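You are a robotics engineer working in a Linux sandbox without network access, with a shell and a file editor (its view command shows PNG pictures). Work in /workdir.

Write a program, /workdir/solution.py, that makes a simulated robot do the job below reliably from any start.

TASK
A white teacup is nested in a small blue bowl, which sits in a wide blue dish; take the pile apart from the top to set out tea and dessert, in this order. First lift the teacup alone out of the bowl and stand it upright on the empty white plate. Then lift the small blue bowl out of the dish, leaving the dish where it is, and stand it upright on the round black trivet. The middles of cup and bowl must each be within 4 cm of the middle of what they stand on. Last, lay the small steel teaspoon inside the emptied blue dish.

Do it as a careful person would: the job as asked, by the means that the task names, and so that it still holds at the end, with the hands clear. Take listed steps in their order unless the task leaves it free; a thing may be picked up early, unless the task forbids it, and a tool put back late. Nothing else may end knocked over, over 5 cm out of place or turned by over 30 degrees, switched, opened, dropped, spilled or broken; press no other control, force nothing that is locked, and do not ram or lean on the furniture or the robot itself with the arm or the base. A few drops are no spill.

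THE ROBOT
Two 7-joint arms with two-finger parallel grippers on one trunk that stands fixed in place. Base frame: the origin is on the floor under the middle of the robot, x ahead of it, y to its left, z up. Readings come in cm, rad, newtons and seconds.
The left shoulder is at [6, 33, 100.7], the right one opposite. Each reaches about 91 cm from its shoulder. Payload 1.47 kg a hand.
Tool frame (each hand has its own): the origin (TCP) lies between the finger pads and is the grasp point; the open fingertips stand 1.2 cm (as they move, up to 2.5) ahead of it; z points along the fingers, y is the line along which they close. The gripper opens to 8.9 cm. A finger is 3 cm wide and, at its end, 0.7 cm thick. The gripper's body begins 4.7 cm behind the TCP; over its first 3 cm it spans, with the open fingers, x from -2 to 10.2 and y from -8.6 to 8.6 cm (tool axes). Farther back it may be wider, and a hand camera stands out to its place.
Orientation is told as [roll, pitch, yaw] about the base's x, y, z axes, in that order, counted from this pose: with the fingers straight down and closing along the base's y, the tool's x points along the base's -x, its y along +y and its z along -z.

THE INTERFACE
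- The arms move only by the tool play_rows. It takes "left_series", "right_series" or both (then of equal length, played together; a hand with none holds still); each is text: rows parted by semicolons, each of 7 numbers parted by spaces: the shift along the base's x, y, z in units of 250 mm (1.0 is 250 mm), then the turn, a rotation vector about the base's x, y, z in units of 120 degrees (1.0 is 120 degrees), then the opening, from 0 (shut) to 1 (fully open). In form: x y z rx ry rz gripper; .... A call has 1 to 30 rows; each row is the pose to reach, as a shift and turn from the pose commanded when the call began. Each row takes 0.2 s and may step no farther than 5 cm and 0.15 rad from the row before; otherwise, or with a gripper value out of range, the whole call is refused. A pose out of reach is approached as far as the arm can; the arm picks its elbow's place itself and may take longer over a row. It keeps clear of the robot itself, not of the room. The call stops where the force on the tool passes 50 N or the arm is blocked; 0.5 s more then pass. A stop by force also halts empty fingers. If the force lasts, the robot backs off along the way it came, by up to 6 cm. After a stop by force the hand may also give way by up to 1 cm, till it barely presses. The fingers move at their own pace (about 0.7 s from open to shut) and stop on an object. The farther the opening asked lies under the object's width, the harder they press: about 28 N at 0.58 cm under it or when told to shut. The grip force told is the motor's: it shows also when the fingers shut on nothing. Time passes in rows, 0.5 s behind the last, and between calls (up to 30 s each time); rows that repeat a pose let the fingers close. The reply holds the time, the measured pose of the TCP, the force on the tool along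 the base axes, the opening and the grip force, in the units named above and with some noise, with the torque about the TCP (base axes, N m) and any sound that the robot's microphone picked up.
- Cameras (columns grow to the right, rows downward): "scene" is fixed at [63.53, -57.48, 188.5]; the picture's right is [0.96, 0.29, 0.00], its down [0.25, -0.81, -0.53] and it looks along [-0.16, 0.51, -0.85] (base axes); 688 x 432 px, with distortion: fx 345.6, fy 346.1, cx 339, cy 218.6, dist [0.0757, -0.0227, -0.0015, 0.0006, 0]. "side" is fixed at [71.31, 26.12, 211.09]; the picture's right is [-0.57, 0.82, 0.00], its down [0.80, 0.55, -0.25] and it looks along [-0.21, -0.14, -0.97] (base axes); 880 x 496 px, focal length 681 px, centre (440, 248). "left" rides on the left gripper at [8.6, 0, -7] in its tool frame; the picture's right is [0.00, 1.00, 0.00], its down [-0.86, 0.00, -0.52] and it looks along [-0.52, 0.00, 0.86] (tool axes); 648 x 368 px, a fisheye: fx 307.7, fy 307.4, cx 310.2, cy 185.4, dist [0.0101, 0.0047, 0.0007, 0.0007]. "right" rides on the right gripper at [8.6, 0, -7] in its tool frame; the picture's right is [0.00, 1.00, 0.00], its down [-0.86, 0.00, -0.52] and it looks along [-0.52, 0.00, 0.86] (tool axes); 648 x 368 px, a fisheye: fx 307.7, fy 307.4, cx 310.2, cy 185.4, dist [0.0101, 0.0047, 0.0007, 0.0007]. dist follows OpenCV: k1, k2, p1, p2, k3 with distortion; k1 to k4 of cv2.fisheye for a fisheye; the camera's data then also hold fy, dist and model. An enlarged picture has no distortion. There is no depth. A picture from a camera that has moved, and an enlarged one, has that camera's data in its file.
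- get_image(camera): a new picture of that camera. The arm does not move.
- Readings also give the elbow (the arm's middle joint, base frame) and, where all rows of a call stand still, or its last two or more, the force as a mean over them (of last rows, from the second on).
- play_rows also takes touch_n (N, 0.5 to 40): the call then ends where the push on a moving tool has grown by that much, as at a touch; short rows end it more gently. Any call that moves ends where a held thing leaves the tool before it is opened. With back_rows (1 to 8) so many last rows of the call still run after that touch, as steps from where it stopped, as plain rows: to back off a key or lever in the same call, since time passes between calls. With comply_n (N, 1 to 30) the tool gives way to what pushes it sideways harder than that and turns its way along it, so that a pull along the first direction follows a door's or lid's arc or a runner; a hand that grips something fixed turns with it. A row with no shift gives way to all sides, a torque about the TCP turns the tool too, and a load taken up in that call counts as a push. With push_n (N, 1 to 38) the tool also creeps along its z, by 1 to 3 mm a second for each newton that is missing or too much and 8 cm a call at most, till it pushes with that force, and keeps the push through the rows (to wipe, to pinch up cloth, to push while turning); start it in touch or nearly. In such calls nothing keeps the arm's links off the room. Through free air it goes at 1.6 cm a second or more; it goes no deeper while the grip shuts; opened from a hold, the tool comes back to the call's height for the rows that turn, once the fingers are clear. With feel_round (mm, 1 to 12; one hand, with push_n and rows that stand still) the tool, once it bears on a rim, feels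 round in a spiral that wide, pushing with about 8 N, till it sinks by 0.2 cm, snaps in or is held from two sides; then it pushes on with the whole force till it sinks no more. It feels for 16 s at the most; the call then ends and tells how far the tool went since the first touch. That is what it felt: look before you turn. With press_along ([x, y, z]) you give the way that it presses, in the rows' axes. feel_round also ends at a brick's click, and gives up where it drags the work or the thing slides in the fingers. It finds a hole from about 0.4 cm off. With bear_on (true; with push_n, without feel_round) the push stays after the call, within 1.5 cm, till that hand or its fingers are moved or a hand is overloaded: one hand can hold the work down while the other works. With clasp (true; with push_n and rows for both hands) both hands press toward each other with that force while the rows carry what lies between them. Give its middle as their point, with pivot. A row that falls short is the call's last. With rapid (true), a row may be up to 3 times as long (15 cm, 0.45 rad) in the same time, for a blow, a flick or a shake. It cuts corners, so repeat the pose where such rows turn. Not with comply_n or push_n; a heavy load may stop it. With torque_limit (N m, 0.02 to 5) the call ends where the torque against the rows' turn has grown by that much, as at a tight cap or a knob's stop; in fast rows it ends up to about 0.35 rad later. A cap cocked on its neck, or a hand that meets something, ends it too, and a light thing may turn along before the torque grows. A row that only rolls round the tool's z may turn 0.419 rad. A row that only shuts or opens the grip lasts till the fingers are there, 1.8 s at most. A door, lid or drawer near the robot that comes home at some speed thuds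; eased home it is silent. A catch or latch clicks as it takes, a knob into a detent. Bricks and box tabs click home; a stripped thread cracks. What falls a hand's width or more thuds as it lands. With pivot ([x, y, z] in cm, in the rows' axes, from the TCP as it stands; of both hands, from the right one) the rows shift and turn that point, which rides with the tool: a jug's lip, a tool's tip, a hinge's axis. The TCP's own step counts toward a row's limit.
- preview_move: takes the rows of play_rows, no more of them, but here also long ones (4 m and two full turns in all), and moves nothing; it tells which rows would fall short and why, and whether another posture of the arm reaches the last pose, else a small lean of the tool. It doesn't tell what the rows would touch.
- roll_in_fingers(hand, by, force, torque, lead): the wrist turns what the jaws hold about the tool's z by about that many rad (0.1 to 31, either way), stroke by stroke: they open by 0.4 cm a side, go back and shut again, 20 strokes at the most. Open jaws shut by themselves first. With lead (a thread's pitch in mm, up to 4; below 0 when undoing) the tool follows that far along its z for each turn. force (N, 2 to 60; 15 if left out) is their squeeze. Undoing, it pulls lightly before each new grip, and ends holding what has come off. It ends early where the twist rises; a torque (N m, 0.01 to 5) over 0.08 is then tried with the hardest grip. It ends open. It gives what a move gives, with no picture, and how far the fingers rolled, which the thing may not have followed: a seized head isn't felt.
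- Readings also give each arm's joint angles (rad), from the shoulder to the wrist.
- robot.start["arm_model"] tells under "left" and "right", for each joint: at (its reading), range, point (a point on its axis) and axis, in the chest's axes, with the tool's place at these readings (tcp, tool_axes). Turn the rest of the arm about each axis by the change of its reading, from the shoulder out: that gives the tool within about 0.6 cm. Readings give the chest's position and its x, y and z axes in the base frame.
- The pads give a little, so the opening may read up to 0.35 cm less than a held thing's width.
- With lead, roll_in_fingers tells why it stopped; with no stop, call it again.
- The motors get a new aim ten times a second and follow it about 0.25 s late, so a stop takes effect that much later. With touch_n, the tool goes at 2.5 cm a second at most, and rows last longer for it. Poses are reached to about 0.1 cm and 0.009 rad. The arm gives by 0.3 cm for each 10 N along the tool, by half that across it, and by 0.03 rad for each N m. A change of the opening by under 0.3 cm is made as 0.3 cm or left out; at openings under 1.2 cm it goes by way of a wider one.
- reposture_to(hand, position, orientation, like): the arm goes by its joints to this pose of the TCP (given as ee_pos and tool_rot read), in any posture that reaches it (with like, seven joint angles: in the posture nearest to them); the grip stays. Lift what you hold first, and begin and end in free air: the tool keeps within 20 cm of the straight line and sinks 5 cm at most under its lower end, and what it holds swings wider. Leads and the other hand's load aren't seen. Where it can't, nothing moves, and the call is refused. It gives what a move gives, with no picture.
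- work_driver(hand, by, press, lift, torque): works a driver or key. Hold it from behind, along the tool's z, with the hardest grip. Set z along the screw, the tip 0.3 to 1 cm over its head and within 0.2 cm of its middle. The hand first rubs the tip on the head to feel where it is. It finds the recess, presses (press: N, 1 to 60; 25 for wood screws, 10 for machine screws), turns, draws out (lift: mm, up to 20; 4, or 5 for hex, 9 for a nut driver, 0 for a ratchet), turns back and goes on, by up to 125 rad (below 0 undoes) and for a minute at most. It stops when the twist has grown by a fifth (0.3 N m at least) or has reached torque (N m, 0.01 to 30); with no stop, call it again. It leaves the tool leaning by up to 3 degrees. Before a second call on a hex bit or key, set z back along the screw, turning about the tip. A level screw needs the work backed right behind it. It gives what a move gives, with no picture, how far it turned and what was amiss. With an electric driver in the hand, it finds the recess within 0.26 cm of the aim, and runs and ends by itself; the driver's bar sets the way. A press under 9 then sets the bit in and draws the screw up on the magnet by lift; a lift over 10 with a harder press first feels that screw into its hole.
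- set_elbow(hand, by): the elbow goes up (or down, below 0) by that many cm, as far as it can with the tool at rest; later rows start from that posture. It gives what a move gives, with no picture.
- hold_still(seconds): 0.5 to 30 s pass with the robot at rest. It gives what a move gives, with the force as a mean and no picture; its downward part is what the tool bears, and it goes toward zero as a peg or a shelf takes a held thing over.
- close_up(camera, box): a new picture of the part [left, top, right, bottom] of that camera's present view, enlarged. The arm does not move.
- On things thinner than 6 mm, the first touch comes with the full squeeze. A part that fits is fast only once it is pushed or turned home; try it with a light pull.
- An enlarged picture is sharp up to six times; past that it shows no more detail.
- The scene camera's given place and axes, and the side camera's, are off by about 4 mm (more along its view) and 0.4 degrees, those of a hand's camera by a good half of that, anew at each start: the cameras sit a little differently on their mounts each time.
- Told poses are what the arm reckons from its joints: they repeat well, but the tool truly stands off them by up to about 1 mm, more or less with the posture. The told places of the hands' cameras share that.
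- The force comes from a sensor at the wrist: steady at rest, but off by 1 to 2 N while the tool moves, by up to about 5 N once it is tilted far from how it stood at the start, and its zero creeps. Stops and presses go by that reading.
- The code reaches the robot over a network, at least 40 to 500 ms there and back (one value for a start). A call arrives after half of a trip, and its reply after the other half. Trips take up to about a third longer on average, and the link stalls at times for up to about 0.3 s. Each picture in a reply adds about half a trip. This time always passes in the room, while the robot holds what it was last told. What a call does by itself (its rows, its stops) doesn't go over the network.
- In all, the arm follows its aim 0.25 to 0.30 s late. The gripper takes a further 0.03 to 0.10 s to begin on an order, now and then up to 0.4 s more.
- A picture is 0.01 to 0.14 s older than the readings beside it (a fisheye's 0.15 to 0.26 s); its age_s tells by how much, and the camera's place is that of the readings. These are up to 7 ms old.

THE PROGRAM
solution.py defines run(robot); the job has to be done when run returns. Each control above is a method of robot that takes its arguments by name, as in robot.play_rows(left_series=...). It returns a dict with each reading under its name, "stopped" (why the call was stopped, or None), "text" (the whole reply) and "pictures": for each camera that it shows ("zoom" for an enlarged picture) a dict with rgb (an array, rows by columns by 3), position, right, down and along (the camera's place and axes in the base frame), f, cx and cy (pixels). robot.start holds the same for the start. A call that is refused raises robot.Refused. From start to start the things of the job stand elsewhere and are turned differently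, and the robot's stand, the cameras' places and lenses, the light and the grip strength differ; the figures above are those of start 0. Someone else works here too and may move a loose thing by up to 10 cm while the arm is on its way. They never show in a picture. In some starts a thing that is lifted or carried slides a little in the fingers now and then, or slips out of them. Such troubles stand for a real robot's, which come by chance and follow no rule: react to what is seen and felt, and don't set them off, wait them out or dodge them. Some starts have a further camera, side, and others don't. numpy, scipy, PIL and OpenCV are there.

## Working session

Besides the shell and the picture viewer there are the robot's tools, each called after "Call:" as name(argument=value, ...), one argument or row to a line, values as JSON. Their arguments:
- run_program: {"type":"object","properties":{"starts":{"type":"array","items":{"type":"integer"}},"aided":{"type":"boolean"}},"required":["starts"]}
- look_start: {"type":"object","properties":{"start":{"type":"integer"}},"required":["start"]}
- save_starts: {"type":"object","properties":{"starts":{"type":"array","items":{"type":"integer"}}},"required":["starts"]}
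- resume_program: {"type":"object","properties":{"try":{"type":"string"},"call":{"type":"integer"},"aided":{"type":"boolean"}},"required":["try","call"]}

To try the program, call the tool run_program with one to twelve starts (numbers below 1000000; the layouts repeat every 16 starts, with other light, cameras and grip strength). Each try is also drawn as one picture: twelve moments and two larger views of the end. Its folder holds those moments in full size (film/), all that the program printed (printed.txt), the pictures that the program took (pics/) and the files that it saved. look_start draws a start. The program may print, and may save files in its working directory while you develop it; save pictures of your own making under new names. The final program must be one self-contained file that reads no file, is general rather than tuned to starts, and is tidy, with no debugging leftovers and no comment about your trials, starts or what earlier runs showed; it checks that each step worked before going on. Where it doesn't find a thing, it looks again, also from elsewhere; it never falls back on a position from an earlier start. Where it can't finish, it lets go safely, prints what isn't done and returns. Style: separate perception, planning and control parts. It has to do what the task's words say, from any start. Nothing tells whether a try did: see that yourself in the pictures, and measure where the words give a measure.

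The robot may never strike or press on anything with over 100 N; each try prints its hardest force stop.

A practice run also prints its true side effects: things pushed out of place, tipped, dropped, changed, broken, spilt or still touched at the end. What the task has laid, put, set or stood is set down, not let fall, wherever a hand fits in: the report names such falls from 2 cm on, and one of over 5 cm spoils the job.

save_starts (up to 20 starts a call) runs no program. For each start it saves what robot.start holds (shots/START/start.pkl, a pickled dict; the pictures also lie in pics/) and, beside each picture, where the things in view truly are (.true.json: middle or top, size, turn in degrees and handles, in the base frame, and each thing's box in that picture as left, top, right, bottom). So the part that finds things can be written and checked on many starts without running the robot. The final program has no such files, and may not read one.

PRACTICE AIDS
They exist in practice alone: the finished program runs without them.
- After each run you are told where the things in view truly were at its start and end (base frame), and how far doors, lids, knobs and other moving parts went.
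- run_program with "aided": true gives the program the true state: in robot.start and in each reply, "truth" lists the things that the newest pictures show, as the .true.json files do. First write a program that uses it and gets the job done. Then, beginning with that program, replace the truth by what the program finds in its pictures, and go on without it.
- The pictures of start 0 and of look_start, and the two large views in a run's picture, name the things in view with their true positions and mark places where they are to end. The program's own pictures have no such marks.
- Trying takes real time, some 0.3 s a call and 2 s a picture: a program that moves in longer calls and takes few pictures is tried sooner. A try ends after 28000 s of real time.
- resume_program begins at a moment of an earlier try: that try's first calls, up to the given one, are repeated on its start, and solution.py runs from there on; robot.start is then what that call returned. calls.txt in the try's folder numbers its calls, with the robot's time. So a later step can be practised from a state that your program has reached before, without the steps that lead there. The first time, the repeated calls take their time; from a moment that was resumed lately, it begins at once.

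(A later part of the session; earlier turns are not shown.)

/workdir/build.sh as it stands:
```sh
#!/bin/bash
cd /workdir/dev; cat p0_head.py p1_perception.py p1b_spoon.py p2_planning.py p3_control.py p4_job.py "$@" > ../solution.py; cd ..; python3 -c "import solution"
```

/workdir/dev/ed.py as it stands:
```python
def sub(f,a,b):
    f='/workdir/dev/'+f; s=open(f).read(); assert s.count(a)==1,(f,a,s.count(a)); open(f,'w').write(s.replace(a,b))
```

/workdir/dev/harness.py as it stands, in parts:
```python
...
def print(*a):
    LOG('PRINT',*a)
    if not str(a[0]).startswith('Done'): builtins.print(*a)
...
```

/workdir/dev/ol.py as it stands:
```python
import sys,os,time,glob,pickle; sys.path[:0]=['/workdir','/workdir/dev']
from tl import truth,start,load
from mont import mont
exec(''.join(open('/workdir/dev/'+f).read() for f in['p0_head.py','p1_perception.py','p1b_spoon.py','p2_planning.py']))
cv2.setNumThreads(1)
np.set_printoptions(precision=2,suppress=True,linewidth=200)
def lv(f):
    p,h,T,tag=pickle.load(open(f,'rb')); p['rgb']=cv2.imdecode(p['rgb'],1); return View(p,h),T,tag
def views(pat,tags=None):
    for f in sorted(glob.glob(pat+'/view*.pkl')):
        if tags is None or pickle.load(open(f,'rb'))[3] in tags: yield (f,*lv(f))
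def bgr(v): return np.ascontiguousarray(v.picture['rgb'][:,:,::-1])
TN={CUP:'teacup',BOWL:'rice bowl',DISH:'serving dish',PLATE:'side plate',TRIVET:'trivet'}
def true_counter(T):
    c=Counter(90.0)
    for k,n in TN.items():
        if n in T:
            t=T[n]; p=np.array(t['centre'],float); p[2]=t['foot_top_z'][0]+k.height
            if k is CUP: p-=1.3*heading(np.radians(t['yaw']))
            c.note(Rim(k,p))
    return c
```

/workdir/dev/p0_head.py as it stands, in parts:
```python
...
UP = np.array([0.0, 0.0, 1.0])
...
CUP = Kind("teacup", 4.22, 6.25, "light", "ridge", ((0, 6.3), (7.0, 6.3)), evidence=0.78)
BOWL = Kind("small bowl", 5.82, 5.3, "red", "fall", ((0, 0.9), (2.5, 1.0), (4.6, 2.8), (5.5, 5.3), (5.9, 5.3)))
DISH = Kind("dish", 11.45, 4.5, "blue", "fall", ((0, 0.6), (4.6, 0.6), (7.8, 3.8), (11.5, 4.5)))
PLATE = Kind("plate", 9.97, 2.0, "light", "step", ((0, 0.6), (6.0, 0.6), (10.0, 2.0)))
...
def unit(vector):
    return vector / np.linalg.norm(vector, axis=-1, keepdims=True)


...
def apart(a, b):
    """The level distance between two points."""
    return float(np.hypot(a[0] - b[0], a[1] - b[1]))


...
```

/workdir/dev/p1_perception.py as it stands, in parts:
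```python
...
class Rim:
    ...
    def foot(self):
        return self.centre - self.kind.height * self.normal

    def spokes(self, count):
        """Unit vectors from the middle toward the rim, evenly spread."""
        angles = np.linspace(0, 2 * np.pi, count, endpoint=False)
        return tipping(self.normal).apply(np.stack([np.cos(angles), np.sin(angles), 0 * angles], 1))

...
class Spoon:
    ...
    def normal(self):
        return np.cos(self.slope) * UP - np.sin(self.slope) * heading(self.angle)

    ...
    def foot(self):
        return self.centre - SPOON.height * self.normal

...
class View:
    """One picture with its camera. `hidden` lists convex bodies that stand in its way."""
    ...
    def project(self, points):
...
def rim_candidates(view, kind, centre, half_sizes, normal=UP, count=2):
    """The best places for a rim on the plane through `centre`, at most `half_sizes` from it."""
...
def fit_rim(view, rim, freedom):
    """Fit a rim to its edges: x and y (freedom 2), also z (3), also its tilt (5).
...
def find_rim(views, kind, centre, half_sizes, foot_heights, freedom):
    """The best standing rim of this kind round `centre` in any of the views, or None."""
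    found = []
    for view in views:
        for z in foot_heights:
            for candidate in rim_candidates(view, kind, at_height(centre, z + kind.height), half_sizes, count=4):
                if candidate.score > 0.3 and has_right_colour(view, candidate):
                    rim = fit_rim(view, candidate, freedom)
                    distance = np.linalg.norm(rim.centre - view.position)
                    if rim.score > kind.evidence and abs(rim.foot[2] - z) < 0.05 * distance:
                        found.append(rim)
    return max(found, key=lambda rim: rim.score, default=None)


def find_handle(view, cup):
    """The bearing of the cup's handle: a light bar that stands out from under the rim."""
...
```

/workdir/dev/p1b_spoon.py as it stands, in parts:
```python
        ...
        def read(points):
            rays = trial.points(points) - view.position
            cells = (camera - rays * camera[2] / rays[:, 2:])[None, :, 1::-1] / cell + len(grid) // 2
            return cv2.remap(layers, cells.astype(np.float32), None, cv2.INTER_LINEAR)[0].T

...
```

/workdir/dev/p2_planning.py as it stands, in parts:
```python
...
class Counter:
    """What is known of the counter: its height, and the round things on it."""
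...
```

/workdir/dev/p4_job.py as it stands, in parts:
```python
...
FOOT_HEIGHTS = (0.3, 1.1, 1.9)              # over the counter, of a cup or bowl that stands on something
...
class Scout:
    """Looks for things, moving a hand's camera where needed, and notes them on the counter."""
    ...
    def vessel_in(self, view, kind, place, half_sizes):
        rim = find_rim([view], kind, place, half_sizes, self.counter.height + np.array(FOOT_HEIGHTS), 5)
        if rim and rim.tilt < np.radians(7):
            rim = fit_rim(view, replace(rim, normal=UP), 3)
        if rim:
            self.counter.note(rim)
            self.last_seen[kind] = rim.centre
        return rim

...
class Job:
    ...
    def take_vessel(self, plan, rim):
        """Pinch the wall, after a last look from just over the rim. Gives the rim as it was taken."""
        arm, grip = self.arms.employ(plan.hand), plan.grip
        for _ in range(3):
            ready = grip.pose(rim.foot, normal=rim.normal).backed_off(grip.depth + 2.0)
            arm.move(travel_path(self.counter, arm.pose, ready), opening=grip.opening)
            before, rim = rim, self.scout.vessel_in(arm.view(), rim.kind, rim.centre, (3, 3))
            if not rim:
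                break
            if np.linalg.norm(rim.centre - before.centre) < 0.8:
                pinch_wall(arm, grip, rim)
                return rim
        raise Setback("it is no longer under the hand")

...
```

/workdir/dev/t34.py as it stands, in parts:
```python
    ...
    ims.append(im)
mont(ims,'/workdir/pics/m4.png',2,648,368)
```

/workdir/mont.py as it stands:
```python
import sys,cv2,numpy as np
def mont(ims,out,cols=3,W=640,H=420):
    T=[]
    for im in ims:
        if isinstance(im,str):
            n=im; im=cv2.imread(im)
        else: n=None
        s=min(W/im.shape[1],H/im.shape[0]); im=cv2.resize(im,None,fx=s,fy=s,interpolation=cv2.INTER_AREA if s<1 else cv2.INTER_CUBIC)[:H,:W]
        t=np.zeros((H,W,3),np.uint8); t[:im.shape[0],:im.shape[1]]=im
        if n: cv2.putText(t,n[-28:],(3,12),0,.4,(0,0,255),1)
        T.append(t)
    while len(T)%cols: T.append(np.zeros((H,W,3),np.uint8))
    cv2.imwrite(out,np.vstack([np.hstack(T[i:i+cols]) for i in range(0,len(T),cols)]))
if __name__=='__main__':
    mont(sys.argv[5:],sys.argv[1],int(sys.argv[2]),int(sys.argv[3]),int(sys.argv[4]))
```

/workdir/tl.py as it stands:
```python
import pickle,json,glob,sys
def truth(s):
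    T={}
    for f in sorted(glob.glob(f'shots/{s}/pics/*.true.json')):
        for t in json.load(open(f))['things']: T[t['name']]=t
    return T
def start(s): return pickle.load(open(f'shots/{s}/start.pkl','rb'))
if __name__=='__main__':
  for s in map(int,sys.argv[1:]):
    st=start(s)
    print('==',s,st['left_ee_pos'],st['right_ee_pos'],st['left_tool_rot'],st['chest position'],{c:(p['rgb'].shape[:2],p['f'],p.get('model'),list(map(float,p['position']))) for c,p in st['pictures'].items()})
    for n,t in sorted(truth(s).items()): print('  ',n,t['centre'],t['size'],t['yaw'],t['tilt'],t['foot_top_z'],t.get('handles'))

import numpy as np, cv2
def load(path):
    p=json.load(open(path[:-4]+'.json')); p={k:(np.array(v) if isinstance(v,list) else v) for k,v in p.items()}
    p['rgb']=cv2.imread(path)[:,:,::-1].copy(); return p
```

View /workdir/pics/m5.png

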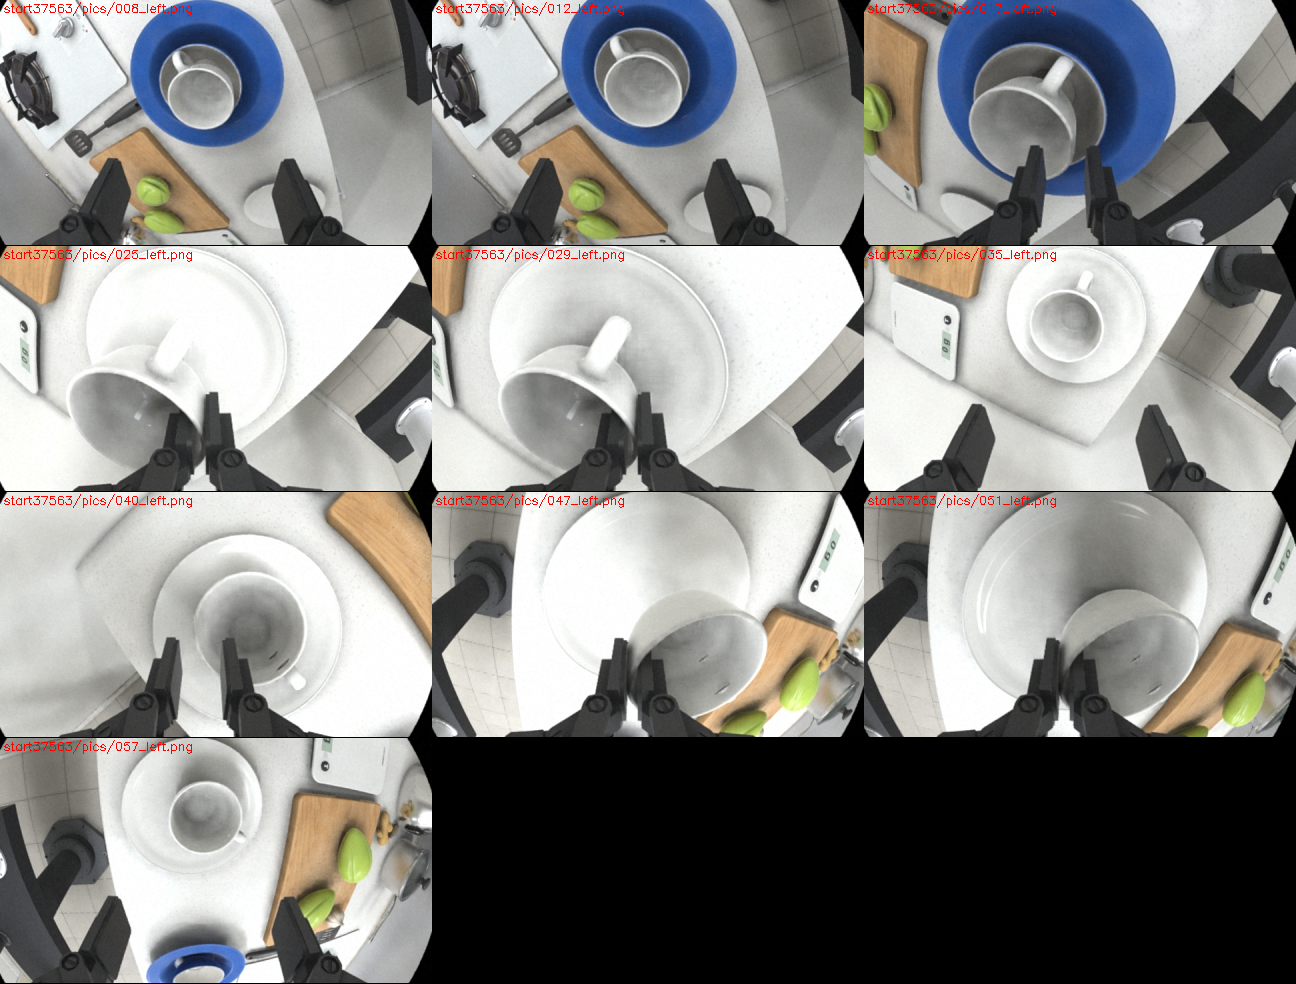

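View /workdir/pics/m6.png

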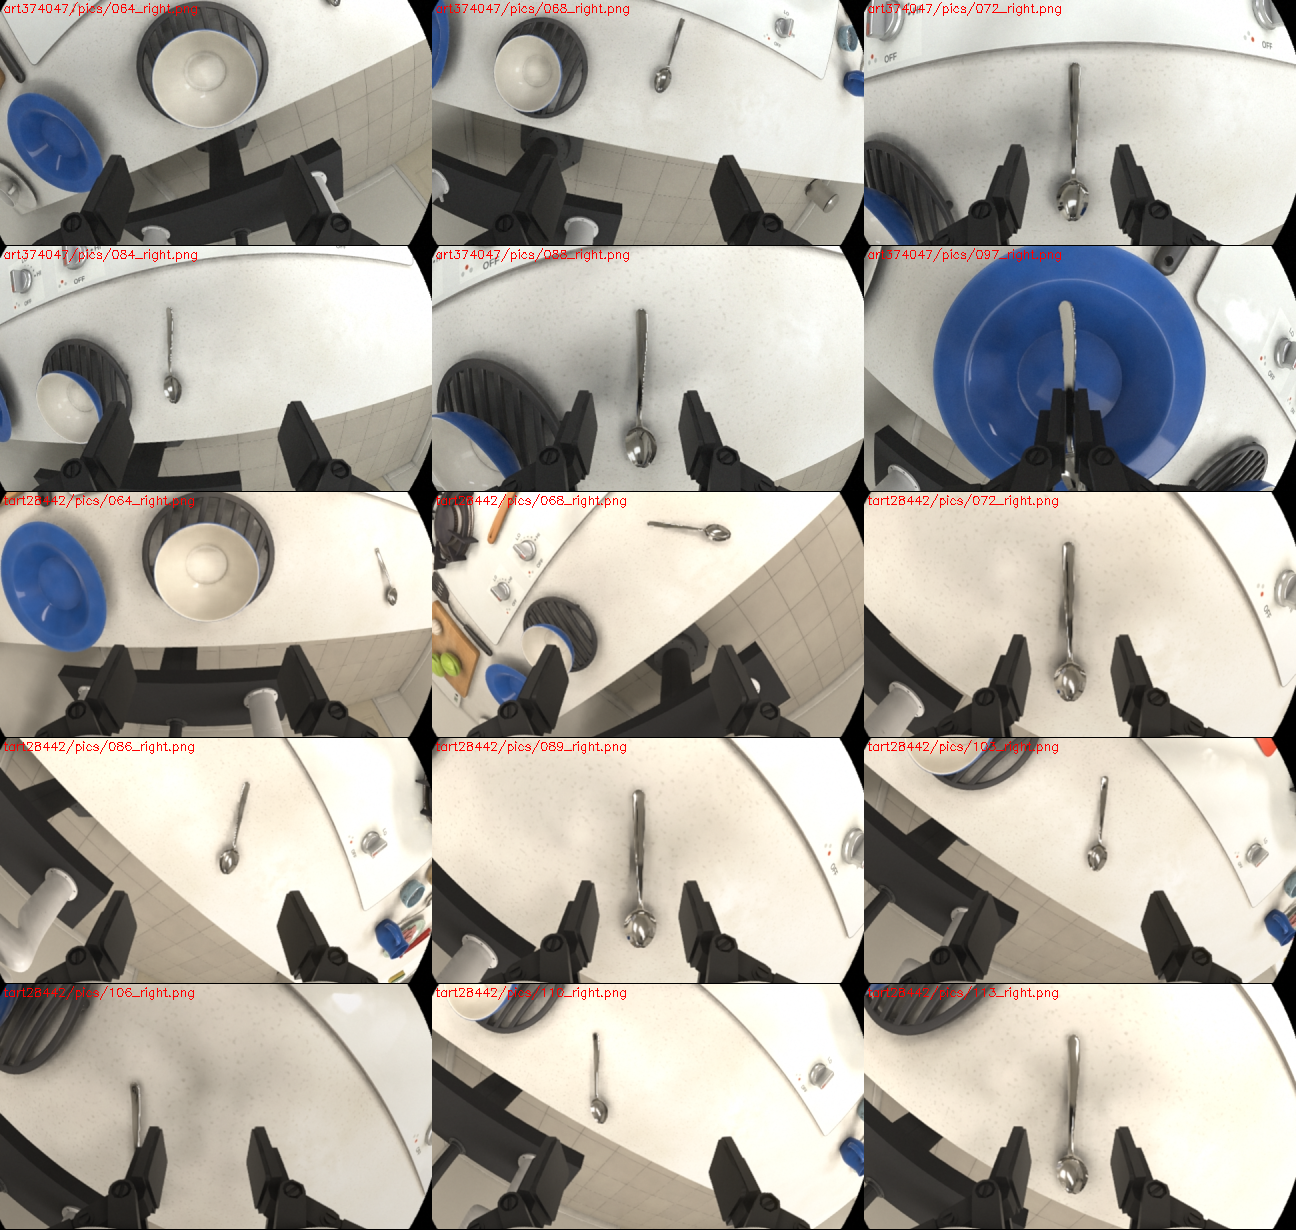

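```bash
cd /workdir/dev && cat > t35.py <<'E'
from ol import *
d='/workdir/runs/025_start37563/pics/'
h=find_rim([View(load(d+'008_left.png'))],DISH,np.array([64,10,94.]),(15,15),90+np.linspace(-6,6,9),3).foot[2]; print(h)
ims=[]
for n in('025','029','035','040','047','057'):
    v=View(load(d+n+'_left.png')); im=bgr(v)
    p=find_rim([v],PLATE,np.array([63.5,45.7,92]),(13,13),[h],2); print(n,'plate',p and (p.centre,round(p.score,2)))
    rs=[p]
    if n in('035','040','057'):
        c=find_rim([v],CUP,np.array([63.5,45.7,92]),(15,15),h+np.array((0.3,1.1,1.9)),5); print('   cup',c.centre,np.degrees(c.tilt),c.score)
        u=fit_rim(v,replace(c,normal=UP),3); print('   upright',u.centre,u.score); rs+=[c,u]
        for z in h+np.array((0.3,1.1,1.9)):
            for k in rim_candidates(v,CUP,np.array([63.5,45.7,z+CUP.height]),(15,15),count=4):
                if k.score>.3:
                    a=fit_rim(v,k,5); b=fit_rim(v,k,3); print('      ',k.centre,round(k.score,2),'| free',a.centre,round(np.degrees(a.tilt),1),round(a.score,2),'| upright',b.centre,round(b.score,2))
    for r,col in zip(rs,((255,0,0),(0,0,255),(0,160,0))):
        if r:
            for q in v.project(r.centre+r.kind.radius*r.spokes(40)): cv2.circle(im,(int(round(q[0])),int(round(q[1]))),1,col,-1)
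    if n in('029','035'): ims.append(im)
mont(ims,'/workdir/pics/m4.png',2,648,368)
E
OMP_NUM_THREADS=1 python3 t35.py
```

```text
90.04069040140295
025 plate (array([63.86, 45.98, 92.04]), np.float64(0.66))
029 plate (array([63.82, 46.04, 92.04]), np.float64(0.64))
035 plate (array([63.86, 46.03, 92.04]), np.float64(1.0))
   cup [63.82 45.45 97.1 ] 2.292814956804375 0.9833333333333333
   upright [63.85 45.47 96.97] 0.9833333333333333
       [63.99 45.86 96.59] 0.87 | free [63.82 45.45 97.1 ] 2.3 0.98 | upright [63.85 45.47 96.97] 0.98
       [63.82 45.05 96.59] 0.48 | free [63.82 45.45 97.1 ] 2.3 0.98 | upright [63.85 45.47 96.97] 0.98
       [63.18 45.7  96.59] 0.44 | free [63.82 45.45 97.1 ] 2.3 0.98 | upright [63.85 45.47 96.97] 0.98
       [62.85 44.89 96.59] 0.39 | free [63.82 45.45 97.09] 2.2 0.98 | upright [63.85 45.47 96.97] 0.98
       [63.82 45.54 97.39] 0.78 | free [63.82 45.45 97.1 ] 2.3 0.98 | upright [63.85 45.47 96.97] 0.98
       [63.01 45.05 97.39] 0.45 | free [63.82 45.45 97.09] 2.2 0.98 | upright [63.85 45.47 96.97] 0.98
       [64.64 45.7  97.39] 0.44 | free [63.82 45.45 97.1 ] 2.2 0.98 | upright [63.85 45.47 96.97] 0.98
       [64.47 44.89 97.39] 0.38 | free [63.82 45.45 97.1 ] 2.2 0.98 | upright [63.85 45.47 96.97] 0.98
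       [64.15 45.38 98.19] 0.64 | free [63.82 45.45 97.1 ] 2.3 0.98 | upright [63.85 45.47 96.97] 0.98
       [63.34 45.54 98.19] 0.53 | free [63.82 45.45 97.1 ] 2.3 0.98 | upright [63.85 45.47 96.97] 0.98
       [63.34 43.27 98.19] 0.43 | free [ 61.61  38.9  107.7 ] 65.4 0.29 | upright [63.37 43.35 98.26] 0.0
       [63.18 44.73 98.19] 0.42 | free [63.82 45.45 97.1 ] 2.3 0.98 | upright [63.85 45.47 96.97] 0.98
040 plate (array([63.18, 45.97, 92.04]), np.float64(0.84))
   cup [63.3  45.42 97.01] 6.183318505019347 0.8666666666666667
   upright [63.19 45.49 96.98] 0.8416666666666667
       [63.18 45.7  96.59] 0.66 | free [63.3  45.34 97.07] 8.9 0.85 | upright [63.19 45.49 96.98] 0.84
       [63.01 44.73 96.59] 0.45 | free [63.3  45.35 97.07] 8.8 0.85 | upright [63.19 45.49 96.98] 0.84
       [62.36 45.54 96.59] 0.44 | free [63.03 45.53 97.01] 8.5 0.85 | upright [63.19 45.49 96.98] 0.84
       [63.82 46.35 96.59] 0.4 | free [63.3  45.42 97.01] 6.2 0.87 | upright [63.19 45.5  96.96] 0.84
       [63.01 45.7  97.39] 0.58 | free [63.29 45.34 97.07] 8.9 0.86 | upright [63.19 45.49 96.98] 0.84
       [63.18 43.43 97.39] 0.42 | free [62.59 44.33 99.72] 31.8 0.32 | upright [63.37 43.83 99.16] 0.2
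       [63.5  46.67 97.39] 0.41 | free [63.56 46.27 96.55] 21.2 0.56 | upright [63.19 45.49 96.98] 0.84
       [63.34 44.4  97.39] 0.38 | free [63.53 44.97 98.41] 23.9 0.62 | upright [63.28 44.97 97.89] 0.22
       [62.69 46.02 98.19] 0.47 | free [62.36 46.02 99.58] 30.5 0.52 | upright [63.19 45.49 96.98] 0.84
       [63.18 46.84 98.19] 0.44 | free [ 63.65  47.46 102.59] 49.3 0.3 | upright [63.29 46.89 99.36] 0.17
       [63.34 43.75 98.19] 0.41 | free [63.73 44.16 99.57] 12.2 0.28 | upright [63.51 44.08 99.65] 0.26
       [62.04 45.21 98.19] 0.36 | free [62.38 46.03 99.54] 30.4 0.52 | upright [62.43 45.31 99.2 ] 0.32
047 plate (array([73.6 , 37.13, 92.04]), np.float64(0.7))
057 plate (array([63.04, 45.85, 92.04]), np.float64(0.89))
   cup [63.64 45.94 96.79] 2.3785233033900255 1.0
   upright [63.62 45.95 96.94] 1.0
       [63.66 46.02 96.59] 0.87 | free [63.64 45.94 96.79] 2.4 1.0 | upright [63.62 45.95 96.93] 1.0
       [63.5  45.21 96.59] 0.55 | free [63.64 45.94 96.79] 2.4 1.0 | upright [63.62 45.95 96.94] 1.0
       [64.31 46.67 96.59] 0.47 | free [63.64 45.94 96.79] 2.4 1.0 | upright [63.62 45.95 96.94] 1.0
       [64.47 45.86 96.59] 0.42 | free [63.64 45.94 96.79] 2.5 1.0 | upright [63.62 45.95 96.94] 1.0
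       [63.5  46.35 97.39] 0.73 | free [63.64 45.94 96.79] 2.4 1.0 | upright [63.62 45.95 96.93] 1.0
       [63.01 45.54 97.39] 0.52 | free [63.64 45.94 96.79] 2.4 1.0 | upright [63.62 45.95 96.94] 1.0
       [63.99 47.16 97.39] 0.42 | free [63.64 45.94 96.79] 2.4 1.0 | upright [63.62 45.95 96.94] 1.0
       [64.15 45.7  97.39] 0.41 | free [63.64 45.94 96.79] 2.4 1.0 | upright [63.62 45.95 96.94] 1.0
       [63.66 46.51 98.19] 0.56 | free [63.64 45.94 96.79] 2.4 1.0 | upright [63.62 45.95 96.93] 1.0
       [62.69 45.7  98.19] 0.53 | free [63.64 45.94 96.79] 2.5 1.0 | upright [63.62 45.95 96.94] 1.0
       [48.57 43.43 98.19] 0.47 | free [48.88 43.98 99.12] 11.1 0.38 | upright [47.98 42.44 97.14] 0.38
       [63.66 48.3  98.19] 0.47 | free [ 63.33  47.69 100.76] 23.2 0.38 | upright [63.69 48.14 98.49] 0.15
```

View /workdir/pics/m4.png

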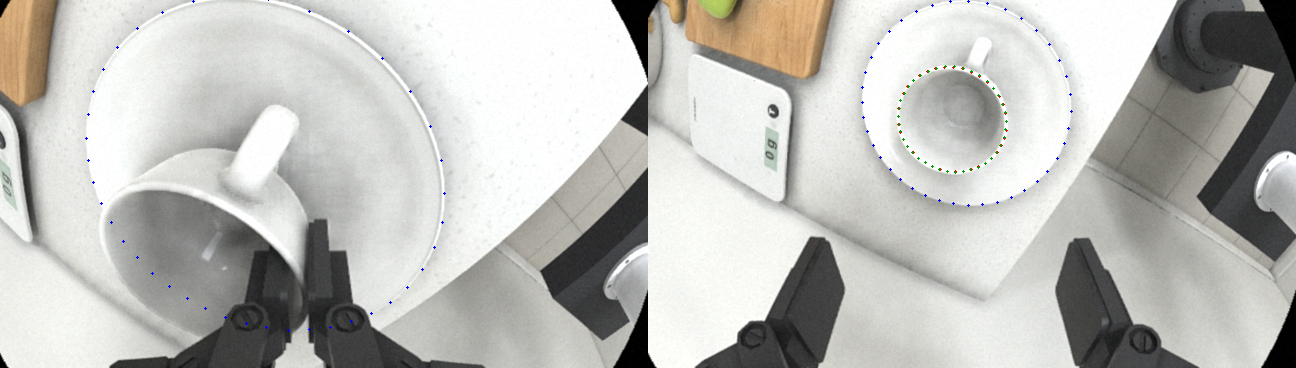

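```bash
cd /workdir/dev && cat > t36.py <<'E'
from ol import *
d='/workdir/runs/025_start37563/pics/'
v=View(load(d+'035_left.png')); rng=np.random.default_rng(0); bad=0
for i in range(150):
    h=90.04+rng.normal(0,.02); c0=np.array([63.8,45.7,92])+rng.normal(0,.4,3)
    p=find_rim([v],PLATE,c0,(13,13),[h],2); c=find_rim([v],CUP,c0,(15,15),h+np.array((0.3,1.1,1.9)),5)
    if apart(p.centre,c.centre)>1 or c.tilt>.1: bad+=1; print(p.centre,p.score,c.centre,np.degrees(c.tilt),c.normal,c.score)
print(bad, 'sight from vertical',np.degrees(np.arccos(unit(v.position-c.centre)[2])))
E
OMP_NUM_THREADS=1 python3 t36.py; python3 - <<'E'
import json,numpy as np
for n in('017','040','047'):
    p=json.load(open(f'/workdir/runs/025_start37563/pics/{n}_left.json')); z=-0.52*np.array(p['down'])+0.86*np.array(p['along']); print(n,'tool lean',np.degrees(np.arccos(-z[2]/np.linalg.norm(z))),z)
E
```

```text
[63.87 46.04 91.99] 1.0 [63.74 44.96 96.87] 42.57280716156307 [-0.14 -0.66  0.74] 0.9916666666666667
[63.87 46.03 92.03] 1.0 [63.73 44.96 96.87] 42.59467858597361 [-0.14 -0.66  0.74] 0.9916666666666667
[63.86 46.03 92.04] 1.0 [63.74 44.96 96.87] 42.6020304924485 [-0.14 -0.66  0.74] 0.9916666666666667
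[63.86 46.02 92.06] 1.0 [63.74 44.96 96.86] 42.61762532629678 [-0.14 -0.66  0.74] 0.9916666666666667
[63.87 46.04 92.01] 1.0 [63.73 44.96 96.87] 42.6128219264269 [-0.14 -0.66  0.74] 0.9916666666666667
[63.86 46.03 92.03] 1.0 [63.73 44.96 96.87] 42.59280881634798 [-0.14 -0.66  0.74] 0.9916666666666667
[63.86 46.02 92.05] 1.0 [63.74 44.96 96.87] 42.63045217651407 [-0.14 -0.66  0.74] 0.9916666666666667
[63.86 46.02 92.06] 1.0 [63.74 44.96 96.86] 42.55093103526008 [-0.14 -0.66  0.74] 0.9916666666666667
[63.87 46.03 92.03] 1.0 [63.74 44.96 96.86] 42.584837861130254 [-0.14 -0.66  0.74] 0.9916666666666667
[63.86 46.03 92.04] 1.0 [63.74 44.96 96.86] 42.55490810704226 [-0.14 -0.66  0.74] 0.9916666666666667
[63.87 46.03 92.02] 1.0 [63.73 44.96 96.87] 42.55405766664708 [-0.14 -0.66  0.74] 0.9916666666666667
[63.86 46.03 92.03] 1.0 [63.73 44.96 96.87] 42.628607669028554 [-0.14 -0.66  0.74] 0.9916666666666667
[63.86 46.02 92.06] 1.0 [63.73 44.96 96.86] 42.594486615448496 [-0.14 -0.66  0.74] 0.9916666666666667
[63.86 46.02 92.06] 1.0 [63.74 44.96 96.86] 42.63171955691012 [-0.14 -0.66  0.74] 0.9916666666666667
[63.86 46.03 92.03] 1.0 [63.74 44.96 96.87] 42.53797048205716 [-0.14 -0.66  0.74] 0.9916666666666667
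[63.86 46.02 92.05] 1.0 [63.73 44.96 96.87] 42.59189456160904 [-0.14 -0.66  0.74] 0.9916666666666667
[63.86 46.01 92.08] 1.0 [63.73 44.96 96.87] 42.592093589098354 [-0.14 -0.66  0.74] 0.9916666666666667
[63.86 46.03 92.04] 1.0 [63.74 44.96 96.87] 42.54940339125285 [-0.14 -0.66  0.74] 0.9916666666666667
[63.87 46.03 92.03] 1.0 [63.74 44.96 96.87] 42.52011042038569 [-0.14 -0.66  0.74] 0.9916666666666667
[63.87 46.03 92.03] 1.0 [63.74 44.96 96.87] 42.543365252062976 [-0.14 -0.66  0.74] 0.9916666666666667
[63.87 46.03 92.02] 1.0 [63.73 44.96 96.86] 42.62586918538989 [-0.14 -0.66  0.74] 0.9916666666666667
[63.86 46.01 92.08] 1.0 [63.74 44.96 96.87] 42.62651054693186 [-0.14 -0.66  0.74] 0.9916666666666667
[63.87 46.03 92.03] 1.0 [63.74 44.96 96.86] 42.592563567652874 [-0.14 -0.66  0.74] 0.9916666666666667
[63.86 46.02 92.05] 1.0 [63.74 44.96 96.87] 42.599300473711246 [-0.14 -0.66  0.74] 0.9916666666666667
[63.87 46.05 91.98] 1.0 [63.73 44.96 96.87] 42.569343440533224 [-0.14 -0.66  0.74] 0.9916666666666667
[63.86 46.03 92.04] 1.0 [63.74 44.96 96.88] 42.620359721529226 [-0.14 -0.66  0.74] 0.9916666666666667
[63.86 46.02 92.05] 1.0 [63.74 44.96 96.86] 42.596447209455874 [-0.14 -0.66  0.74] 0.9916666666666667
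[63.86 46.03 92.04] 1.0 [63.74 44.96 96.87] 42.55132264593487 [-0.14 -0.66  0.74] 0.9916666666666667
[63.87 46.03 92.03] 1.0 [63.74 44.96 96.87] 42.61516530839865 [-0.14 -0.66  0.74] 0.9916666666666667
[63.87 46.04 92.01] 1.0 [63.73 44.96 96.87] 42.632196514799574 [-0.14 -0.66  0.74] 0.9916666666666667
[63.86 46.02 92.05] 1.0 [63.73 44.96 96.87] 42.62580508616041 [-0.14 -0.66  0.74] 0.9916666666666667
[63.87 46.03 92.03] 1.0 [63.74 44.96 96.87] 42.5596263891961 [-0.14 -0.66  0.74] 0.9916666666666667
[63.87 46.04 92.01] 1.0 [63.74 44.96 96.86] 42.58996189925248 [-0.14 -0.66  0.74] 0.9916666666666667
[63.86 46.03 92.03] 1.0 [63.74 44.96 96.86] 42.536181205297794 [-0.14 -0.66  0.74] 0.9916666666666667
[63.86 46.01 92.08] 1.0 [63.74 44.96 96.86] 42.57899199671217 [-0.14 -0.66  0.74] 0.9916666666666667
[63.86 46.02 92.06] 1.0 [63.73 44.96 96.87] 42.66195164687337 [-0.14 -0.66  0.74] 0.9916666666666667
[63.87 46.04 92.01] 1.0 [63.73 44.96 96.87] 42.58015682471386 [-0.14 -0.66  0.74] 0.9916666666666667
[63.87 46.03 92.03] 1.0 [63.73 44.96 96.87] 42.673558273242065 [-0.14 -0.66  0.74] 0.9916666666666667
[63.86 46.02 92.05] 1.0 [63.74 44.96 96.86] 42.529054689771236 [-0.14 -0.66  0.74] 0.9916666666666667
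[63.86 46.02 92.05] 1.0 [63.73 44.96 96.86] 42.590312032702144 [-0.14 -0.66  0.74] 0.9916666666666667
[63.87 46.03 92.03] 1.0 [63.74 44.96 96.86] 42.5410996999157 [-0.14 -0.66  0.74] 0.9916666666666667
[63.86 46.03 92.03] 1.0 [63.74 44.96 96.87] 42.64987608914401 [-0.14 -0.66  0.74] 0.9916666666666667
[63.87 46.03 92.02] 1.0 [63.74 44.96 96.86] 42.555777164693126 [-0.14 -0.66  0.74] 0.9916666666666667
[63.86 46.03 92.04] 1.0 [63.73 44.96 96.87] 42.61585349588828 [-0.14 -0.66  0.74] 0.9916666666666667
[63.86 46.01 92.06] 1.0 [63.73 44.96 96.87] 42.63439295756623 [-0.14 -0.66  0.74] 0.9916666666666667
[63.87 46.03 92.02] 1.0 [63.73 44.96 96.87] 42.644937304281775 [-0.14 -0.66  0.74] 0.9916666666666667
46 sight from vertical 20.052062575060084
017 tool lean 10.233623331640226 [ 0.153108  0.091874 -0.989052]
040 tool lean 38.390842234383754 [ 0.275946  0.559766 -0.78766 ]
047 tool lean 9.927692453891039 [ 0.165546  0.051168 -0.989986]
```

```bash
cd /workdir/dev && grep -h "SEE" ../runs/018_start50/log.txt | cut -c1-110 | head -20; cat > t37.py <<'E'
# cup and bowl in all recorded views, with shifted search grids, against the truth
import ol,re
from ol import *
from multiprocessing import Pool
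exec(''.join(open('/workdir/dev/'+f).read() for f in['p3_control.py','p4_job.py']),ol.__dict__)
J=[]
for d in sorted(glob.glob('/workdir/runs/0*')):
    if d[14:17] in('011','012','018','019','020','021'):
        n=None
        for l in open(d+'/log.txt'):
            if l.startswith('VIEW') or ' VIEW ' in l: n=int(re.search(r'VIEW (\d+)',l)[1])
            for k in(CUP,BOWL):
                if 'SEE '+k.name in l: J.append((d+'/view%03d.pkl'%n,k.name))
def one(j):
    f,name=j; k=CUP if name==CUP.name else BOWL; v,T,_=lv(f)
    if TN[k] not in T: return []
    t=true_counter(T).rims[k]; rng=np.random.default_rng(1); out=[]
    near=np.linalg.norm(v.position-t.centre)<18
    for i in range(5):
        S=ol.Scout(None,None,Counter(90+rng.normal(0,.2)))
        r=S.vessel_in(v,k,t.centre+rng.normal(0,.4,3),(3,3) if near else (15,15))
        out.append((f[14:-4],name,near,T[TN[k]]['tilt'],np.degrees(r.tilt) if r else -1,apart(r.centre,t.centre) if r else -1,r.score if r else 0))
    return out
with Pool(2) as p: R=sum(p.map(one,sorted(set(J)),4),[])
pickle.dump(R,open(sys.argv[1],'wb'))
U=[r for r in R if r[3]<4]
print(len(R),'fits;',len(U),'truly upright; read as tilted:',sum(r[4]>0 for r in U),'over 10 deg:',sum(r[4]>10 for r in U),'missed:',sum(r[4]<0 for r in U),'worst place',max(r[5] for r in U))
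seen=set()
for r in sorted(U,key=lambda r:-abs(r[4])):
    if r[4]!=0 and r[0] not in seen and len(seen)<12: seen.add(r[0]); print('  %s %s near %d true %.0f read %.0f off %.1f score %.2f'%r)
print('truly tilted')
for r in R:
    if r[3]>=4 and r[0] not in seen and r[4]>=0 and len(seen)<26: seen.add(r[0]); print('  %s %s near %d true %.0f read %.0f off %.1f score %.2f'%r)
E
time OMP_NUM_THREADS=1 python3 t37.py /tmp/before.pkl
```

```text
   SEE room dish dof 3 [58.9, 5.6, 88.8] score 1.00 tilt 0 dist 108 err [-0.14, 0.59, -1.17] cpu 0.4
   SEE room dish dof 2 [58.9, 5.6, 88.8] score 1.00 tilt 0 dist 108 err [-0.15, 0.59, -1.17] cpu 0.1
   SEE room plate dof 2 [56.6, 55.3, 88.8] score 1.00 tilt 0 dist 151 err [-0.16, 1.43, -1.17] cpu 0.1
   SEE room trivet dof 2 [60.4, -21.4, 88.8] score 1.00 tilt 0 dist 91 err [-0.16, 0.21, -1.17] cpu 0.1
   SEE hand dish dof 3 [58.9, 4.6, 90.4] score 0.98 tilt 0 dist 28 err [-0.1, -0.38, 0.4] cpu 0.1
   SEE room plate dof 2 [56.7, 54.2, 90.4] score 1.00 tilt 0 dist 150 err [-0.07, 0.29, 0.4] cpu 0.1
   SEE room trivet dof 2 [60.5, -21.5, 90.4] score 1.00 tilt 0 dist 90 err [-0.11, 0.12, 0.4] cpu 0.1
   SEE hand teacup dof 5 [59.0, 5.7, 92.4] score 1.00 tilt 1 dist 23 err [0.01, -0.49, 0.41] cpu 0.3
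   SEE room plate dof 2 [56.7, 54.2, 90.4] score 1.00 tilt 0 dist 150 err [-0.06, 0.29, 0.4] cpu 0.1
   SEE hand teacup dof 5 [59.3, 5.8, 92.4] score 1.00 tilt 1 dist 16 err [0.26, -0.35, 0.43] cpu 0.3
   SEE hand plate dof 2 [57.0, 53.7, 90.4] score 0.71 tilt 0 dist 18 err [0.23, -0.24, 0.4] cpu 0.1
   SEE hand plate dof 2 [57.0, 53.7, 90.4] score 0.62 tilt 0 dist 15 err [0.24, -0.24, 0.4] cpu 0.0
   SEE hand teacup dof 5 [57.0, 54.1, 91.2] score 1.00 tilt 2 dist 23 err [0.15, -0.51, 0.5] cpu 0.2
   SEE hand plate dof 2 [57.0, 53.8, 90.4] score 0.91 tilt 0 dist 28 err [0.15, -0.08, 0.4] cpu 0.1
   SEE hand small bowl dof 5 [59.4, 4.6, 90.6] score 1.00 tilt 1 dist 24 err [-0.02, -0.15, -0.03] cpu 0.2
   SEE room trivet dof 2 [60.5, -21.5, 90.4] score 1.00 tilt 0 dist 90 err [-0.1, 0.13, 0.4] cpu 0.1
   SEE hand small bowl dof 5 [59.4, 4.5, 90.5] score 0.96 tilt 1 dist 17 err [-0.01, -0.23, -0.09] cpu 0.2
   SEE hand trivet dof 2 [60.6, -21.8, 90.4] score 0.62 tilt 0 dist 19 err [-0.03, -0.21, 0.4] cpu 0.0
   SEE hand trivet dof 2 [60.5, -21.8, 90.4] score 0.53 tilt 0 dist 17 err [-0.07, -0.25, 0.4] cpu 0.0
   SEE hand small bowl dof 5 [60.4, -21.4, 91.6] score 0.86 tilt 2 dist 23 err [-0.17, 0.0, -0.24] cpu 0.1Traceback (most recent call last):
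  File "/workdir/dev/t37.py", line 27, in <module>
    print(len(R),'fits;',len(U),'truly upright; read as tilted:',sum(r[4]>0 for r in U),'over 10 deg:',sum(r[4]>10 for r in U),'missed:',sum(r[4]<0 for r in U),'worst place',max(r[5] for r in U))
                                                                                                                                                                              ~~~^^^^^^^^^^^^^^^^^
ValueError: max() iterable argument is empty

real	0m0.420s
user	0m0.345s
sys	0m0.057s
```

```bash
cd /workdir/dev && sed -i "s/'SEE '+k.name/'SEE hand '+k.name/" t37.py && time OMP_NUM_THREADS=1 python3 t37.py /tmp/before.pkl
```

```text
2100 fits; 1830 truly upright; read as tilted: 40 over 10 deg: 16 missed: 20 worst place 1.166382751637759
  012_start33/view006 small bowl near 0 true 0 read 20 off 1.1 score 0.71
  012_start34/view006 small bowl near 0 true 0 read 15 off 0.4 score 0.64
  011_start26/view006 small bowl near 0 true 0 read 12 off 1.1 score 0.89
  012_start39/view006 small bowl near 0 true 0 read 11 off 0.4 score 0.49
  012_start35/view006 small bowl near 0 true 0 read 10 off 0.8 score 0.85
  011_start27/view006 small bowl near 0 true 0 read 10 off 0.2 score 0.82
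  011_start25/view006 small bowl near 0 true 0 read 9 off 0.5 score 0.75
  011_start24/view006 small bowl near 0 true 0 read 9 off 0.4 score 0.71
  011_start16/view006 small bowl near 0 true 0 read 7 off 0.7 score 0.58
  011_start19/view006 small bowl near 0 true 0 read -1 off -1.0 score 0.00
  011_start21/view011 small bowl near 0 true 0 read -1 off -1.0 score 0.00
  011_start22/view006 small bowl near 0 true 0 read -1 off -1.0 score 0.00
truly tilted
  020_start68/view006 teacup near 0 true 10 read 10 off 0.3 score 1.00
  020_start68/view008 teacup near 1 true 10 read 10 off 0.3 score 0.99
  020_start69/view006 teacup near 0 true 44 read 27 off 1.6 score 1.00
  020_start69/view012 teacup near 0 true 39 read 27 off 1.7 score 1.00
  020_start69/view015 teacup near 0 true 39 read 39 off 2.2 score 1.00
  020_start70/view006 teacup near 0 true 15 read 15 off 0.5 score 1.00
  020_start70/view008 teacup near 1 true 15 read 14 off 0.4 score 0.94
  020_start71/view006 teacup near 0 true 10 read 10 off 0.2 score 1.00
  020_start71/view008 teacup near 1 true 10 read 10 off 0.3 score 1.00
  020_start75/view010 teacup near 0 true 51 read 42 off 2.6 score 1.00
  020_start75/view020 teacup near 0 true 50 read 8 off 2.1 score 1.00
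  020_start75/view031 teacup near 0 true 48 read 0 off 4.1 score 0.80
  020_start75/view037 teacup near 0 true 40 read 14 off 1.7 score 1.00
real	4m21.991s
user	8m19.714s
sys	0m0.853s
```

```bash
cd /workdir/dev && python3 - <<'E'
from ed import sub
sub('p1_perception.py','''    return max(found, key=lambda rim: rim.score, default=None)


def find_handle''','''    return max(found, key=lambda rim: rim.score - 0.2 * rim.tilt, default=None)


def find_vessel(view, kind, centre, half_sizes, foot_heights):
    """The cup or bowl, or None. A circle looks alike at two tilts, so upright wins wherever it fits about as well."""
    rim = find_rim([view], kind, centre, half_sizes, foot_heights, 5)
    if not rim:
        return None
    upright = fit_rim(view, replace(rim, normal=UP), 3)
    return upright if rim.tilt < np.radians(7) or upright.score > rim.score - 0.1 else rim


def find_handle''')
sub('p4_job.py','''        rim = find_rim([view], kind, place, half_sizes, self.counter.height + np.array(FOOT_HEIGHTS), 5)
        if rim and rim.tilt < np.radians(7):
            rim = fit_rim(view, replace(rim, normal=UP), 3)
''','''        rim = find_vessel(view, kind, place, half_sizes, self.counter.height + np.array(FOOT_HEIGHTS))
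''')
sub('p4_job.py','''            if np.linalg.norm(rim.centre - before.centre) < 0.8:
''','''            if np.linalg.norm(rim.centre - before.centre) < 0.8 and rim.normal @ before.normal > np.cos(0.2):
''')
sub('p4_job.py','''"""Pinch the wall, after a last look from just over the rim. Gives the rim as it was taken."""''',
 '''"""Pinch the wall, once a look from just over the rim agrees with the one before. Gives the rim as taken."""''')
E
cat > t36.py <<'E'
from ol import *
d='/workdir/runs/025_start37563/pics/'
rng=np.random.default_rng(0)
for n,half in(('035',15),('040',3)):
    v=View(load(d+n+'_left.png')); A=[]
    for i in range(100):
        c=find_vessel(v,CUP,np.array([63.8,45.7,92])+rng.normal(0,.4,3),(half,half),90.04+rng.normal(0,.02)+np.array((0.3,1.1,1.9))); A.append([*c.centre,np.degrees(c.tilt),c.score])
    print(n,np.min(A,0),np.max(A,0))
E
OMP_NUM_THREADS=1 python3 t36.py; OMP_NUM_THREADS=1 python3 t37.py /tmp/after.pkl; python3 - <<'E'
from ol import *
mont([bgr(lv('/workdir/runs/%s.pkl'%f)[0]) for f in('012_start33/view006','011_start26/view006','011_start21/view011')],'/workdir/pics/m4.png',3,432,246)
E
```

```text
035 [63.85 45.47 96.97  0.    0.98] [63.85 45.47 96.97  0.    0.98]
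040 [63.19 45.49 96.98  0.    0.84] [63.19 45.49 96.98  0.    0.84]
2100 fits; 1830 truly upright; read as tilted: 0 over 10 deg: 0 missed: 20 worst place 1.7677817338286064
  011_start19/view006 small bowl near 0 true 0 read -1 off -1.0 score 0.00
  011_start21/view011 small bowl near 0 true 0 read -1 off -1.0 score 0.00
  011_start22/view006 small bowl near 0 true 0 read -1 off -1.0 score 0.00
  021_start78/view010 teacup near 0 true 0 read -1 off -1.0 score 0.00
truly tilted
  020_start68/view006 teacup near 0 true 10 read 10 off 0.3 score 1.00
  020_start68/view008 teacup near 1 true 10 read 10 off 0.3 score 0.99
  020_start69/view006 teacup near 0 true 44 read 27 off 1.6 score 1.00
  020_start69/view012 teacup near 0 true 39 read 27 off 1.7 score 1.00
  020_start69/view015 teacup near 0 true 39 read 39 off 2.2 score 1.00
  020_start70/view006 teacup near 0 true 15 read 15 off 0.5 score 1.00
  020_start70/view008 teacup near 1 true 15 read 14 off 0.4 score 0.94
  020_start71/view006 teacup near 0 true 10 read 10 off 0.2 score 1.00
  020_start71/view008 teacup near 1 true 10 read 10 off 0.3 score 1.00
  020_start75/view010 teacup near 0 true 51 read 42 off 2.6 score 1.00
  020_start75/view020 teacup near 0 true 50 read 8 off 2.1 score 1.00
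  020_start75/view031 teacup near 0 true 48 read 0 off 4.1 score 0.80
  020_start75/view037 teacup near 0 true 40 read 14 off 1.7 score 1.00
```

View /workdir/pics/m4.png

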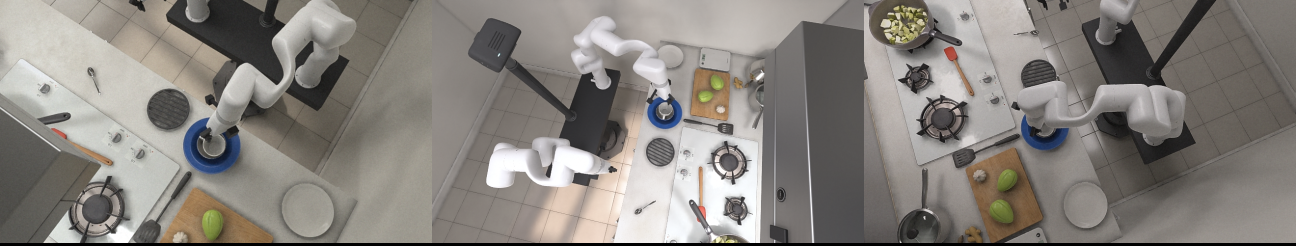

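```bash
cd /workdir && ./build.sh && awk 'length>120' solution.py; cp solution.py dev/good_v4.py; grep -A3 -E "VIEW 1[012] " runs/021_start78/log.txt | cut -c1-150
```

```text
   VIEW 10 
   SEE hand teacup NONE
31 l t 40.7 [53.5, 62.3, 111.9] [0.0, -0.0, -148.0] F [0.2, 0.0, 0.1] w 8.88 elb [16.0, 46.0, 126.0] J [2.0, -0.5, -2.2, 1.2, -0.3, 1.7, 0.2] 
32 get_image {'camera': 'left'}
   VIEW 11 
   SEE hand teacup dof 5 [54.3, 62.7, 90.7] score 0.81 tilt 2 dist 23 err [-0.12, -0.25, 0.03] cpu 0.3
   SEE hand plate dof 2 [54.4, 62.7, 89.9] score 0.59 tilt 0 dist 28 err [-0.04, 0.22, -0.05] cpu 0.0
PRINT Done: stand the teacup on the plate
--
   VIEW 12 
   SEE hand small bowl dof 5 [59.4, 15.0, 90.3] score 1.00 tilt 2 dist 24 err [0.06, -0.01, -0.31] cpu 0.2
39 get_image {'camera': 'scene'}
   VIEW 13 
```

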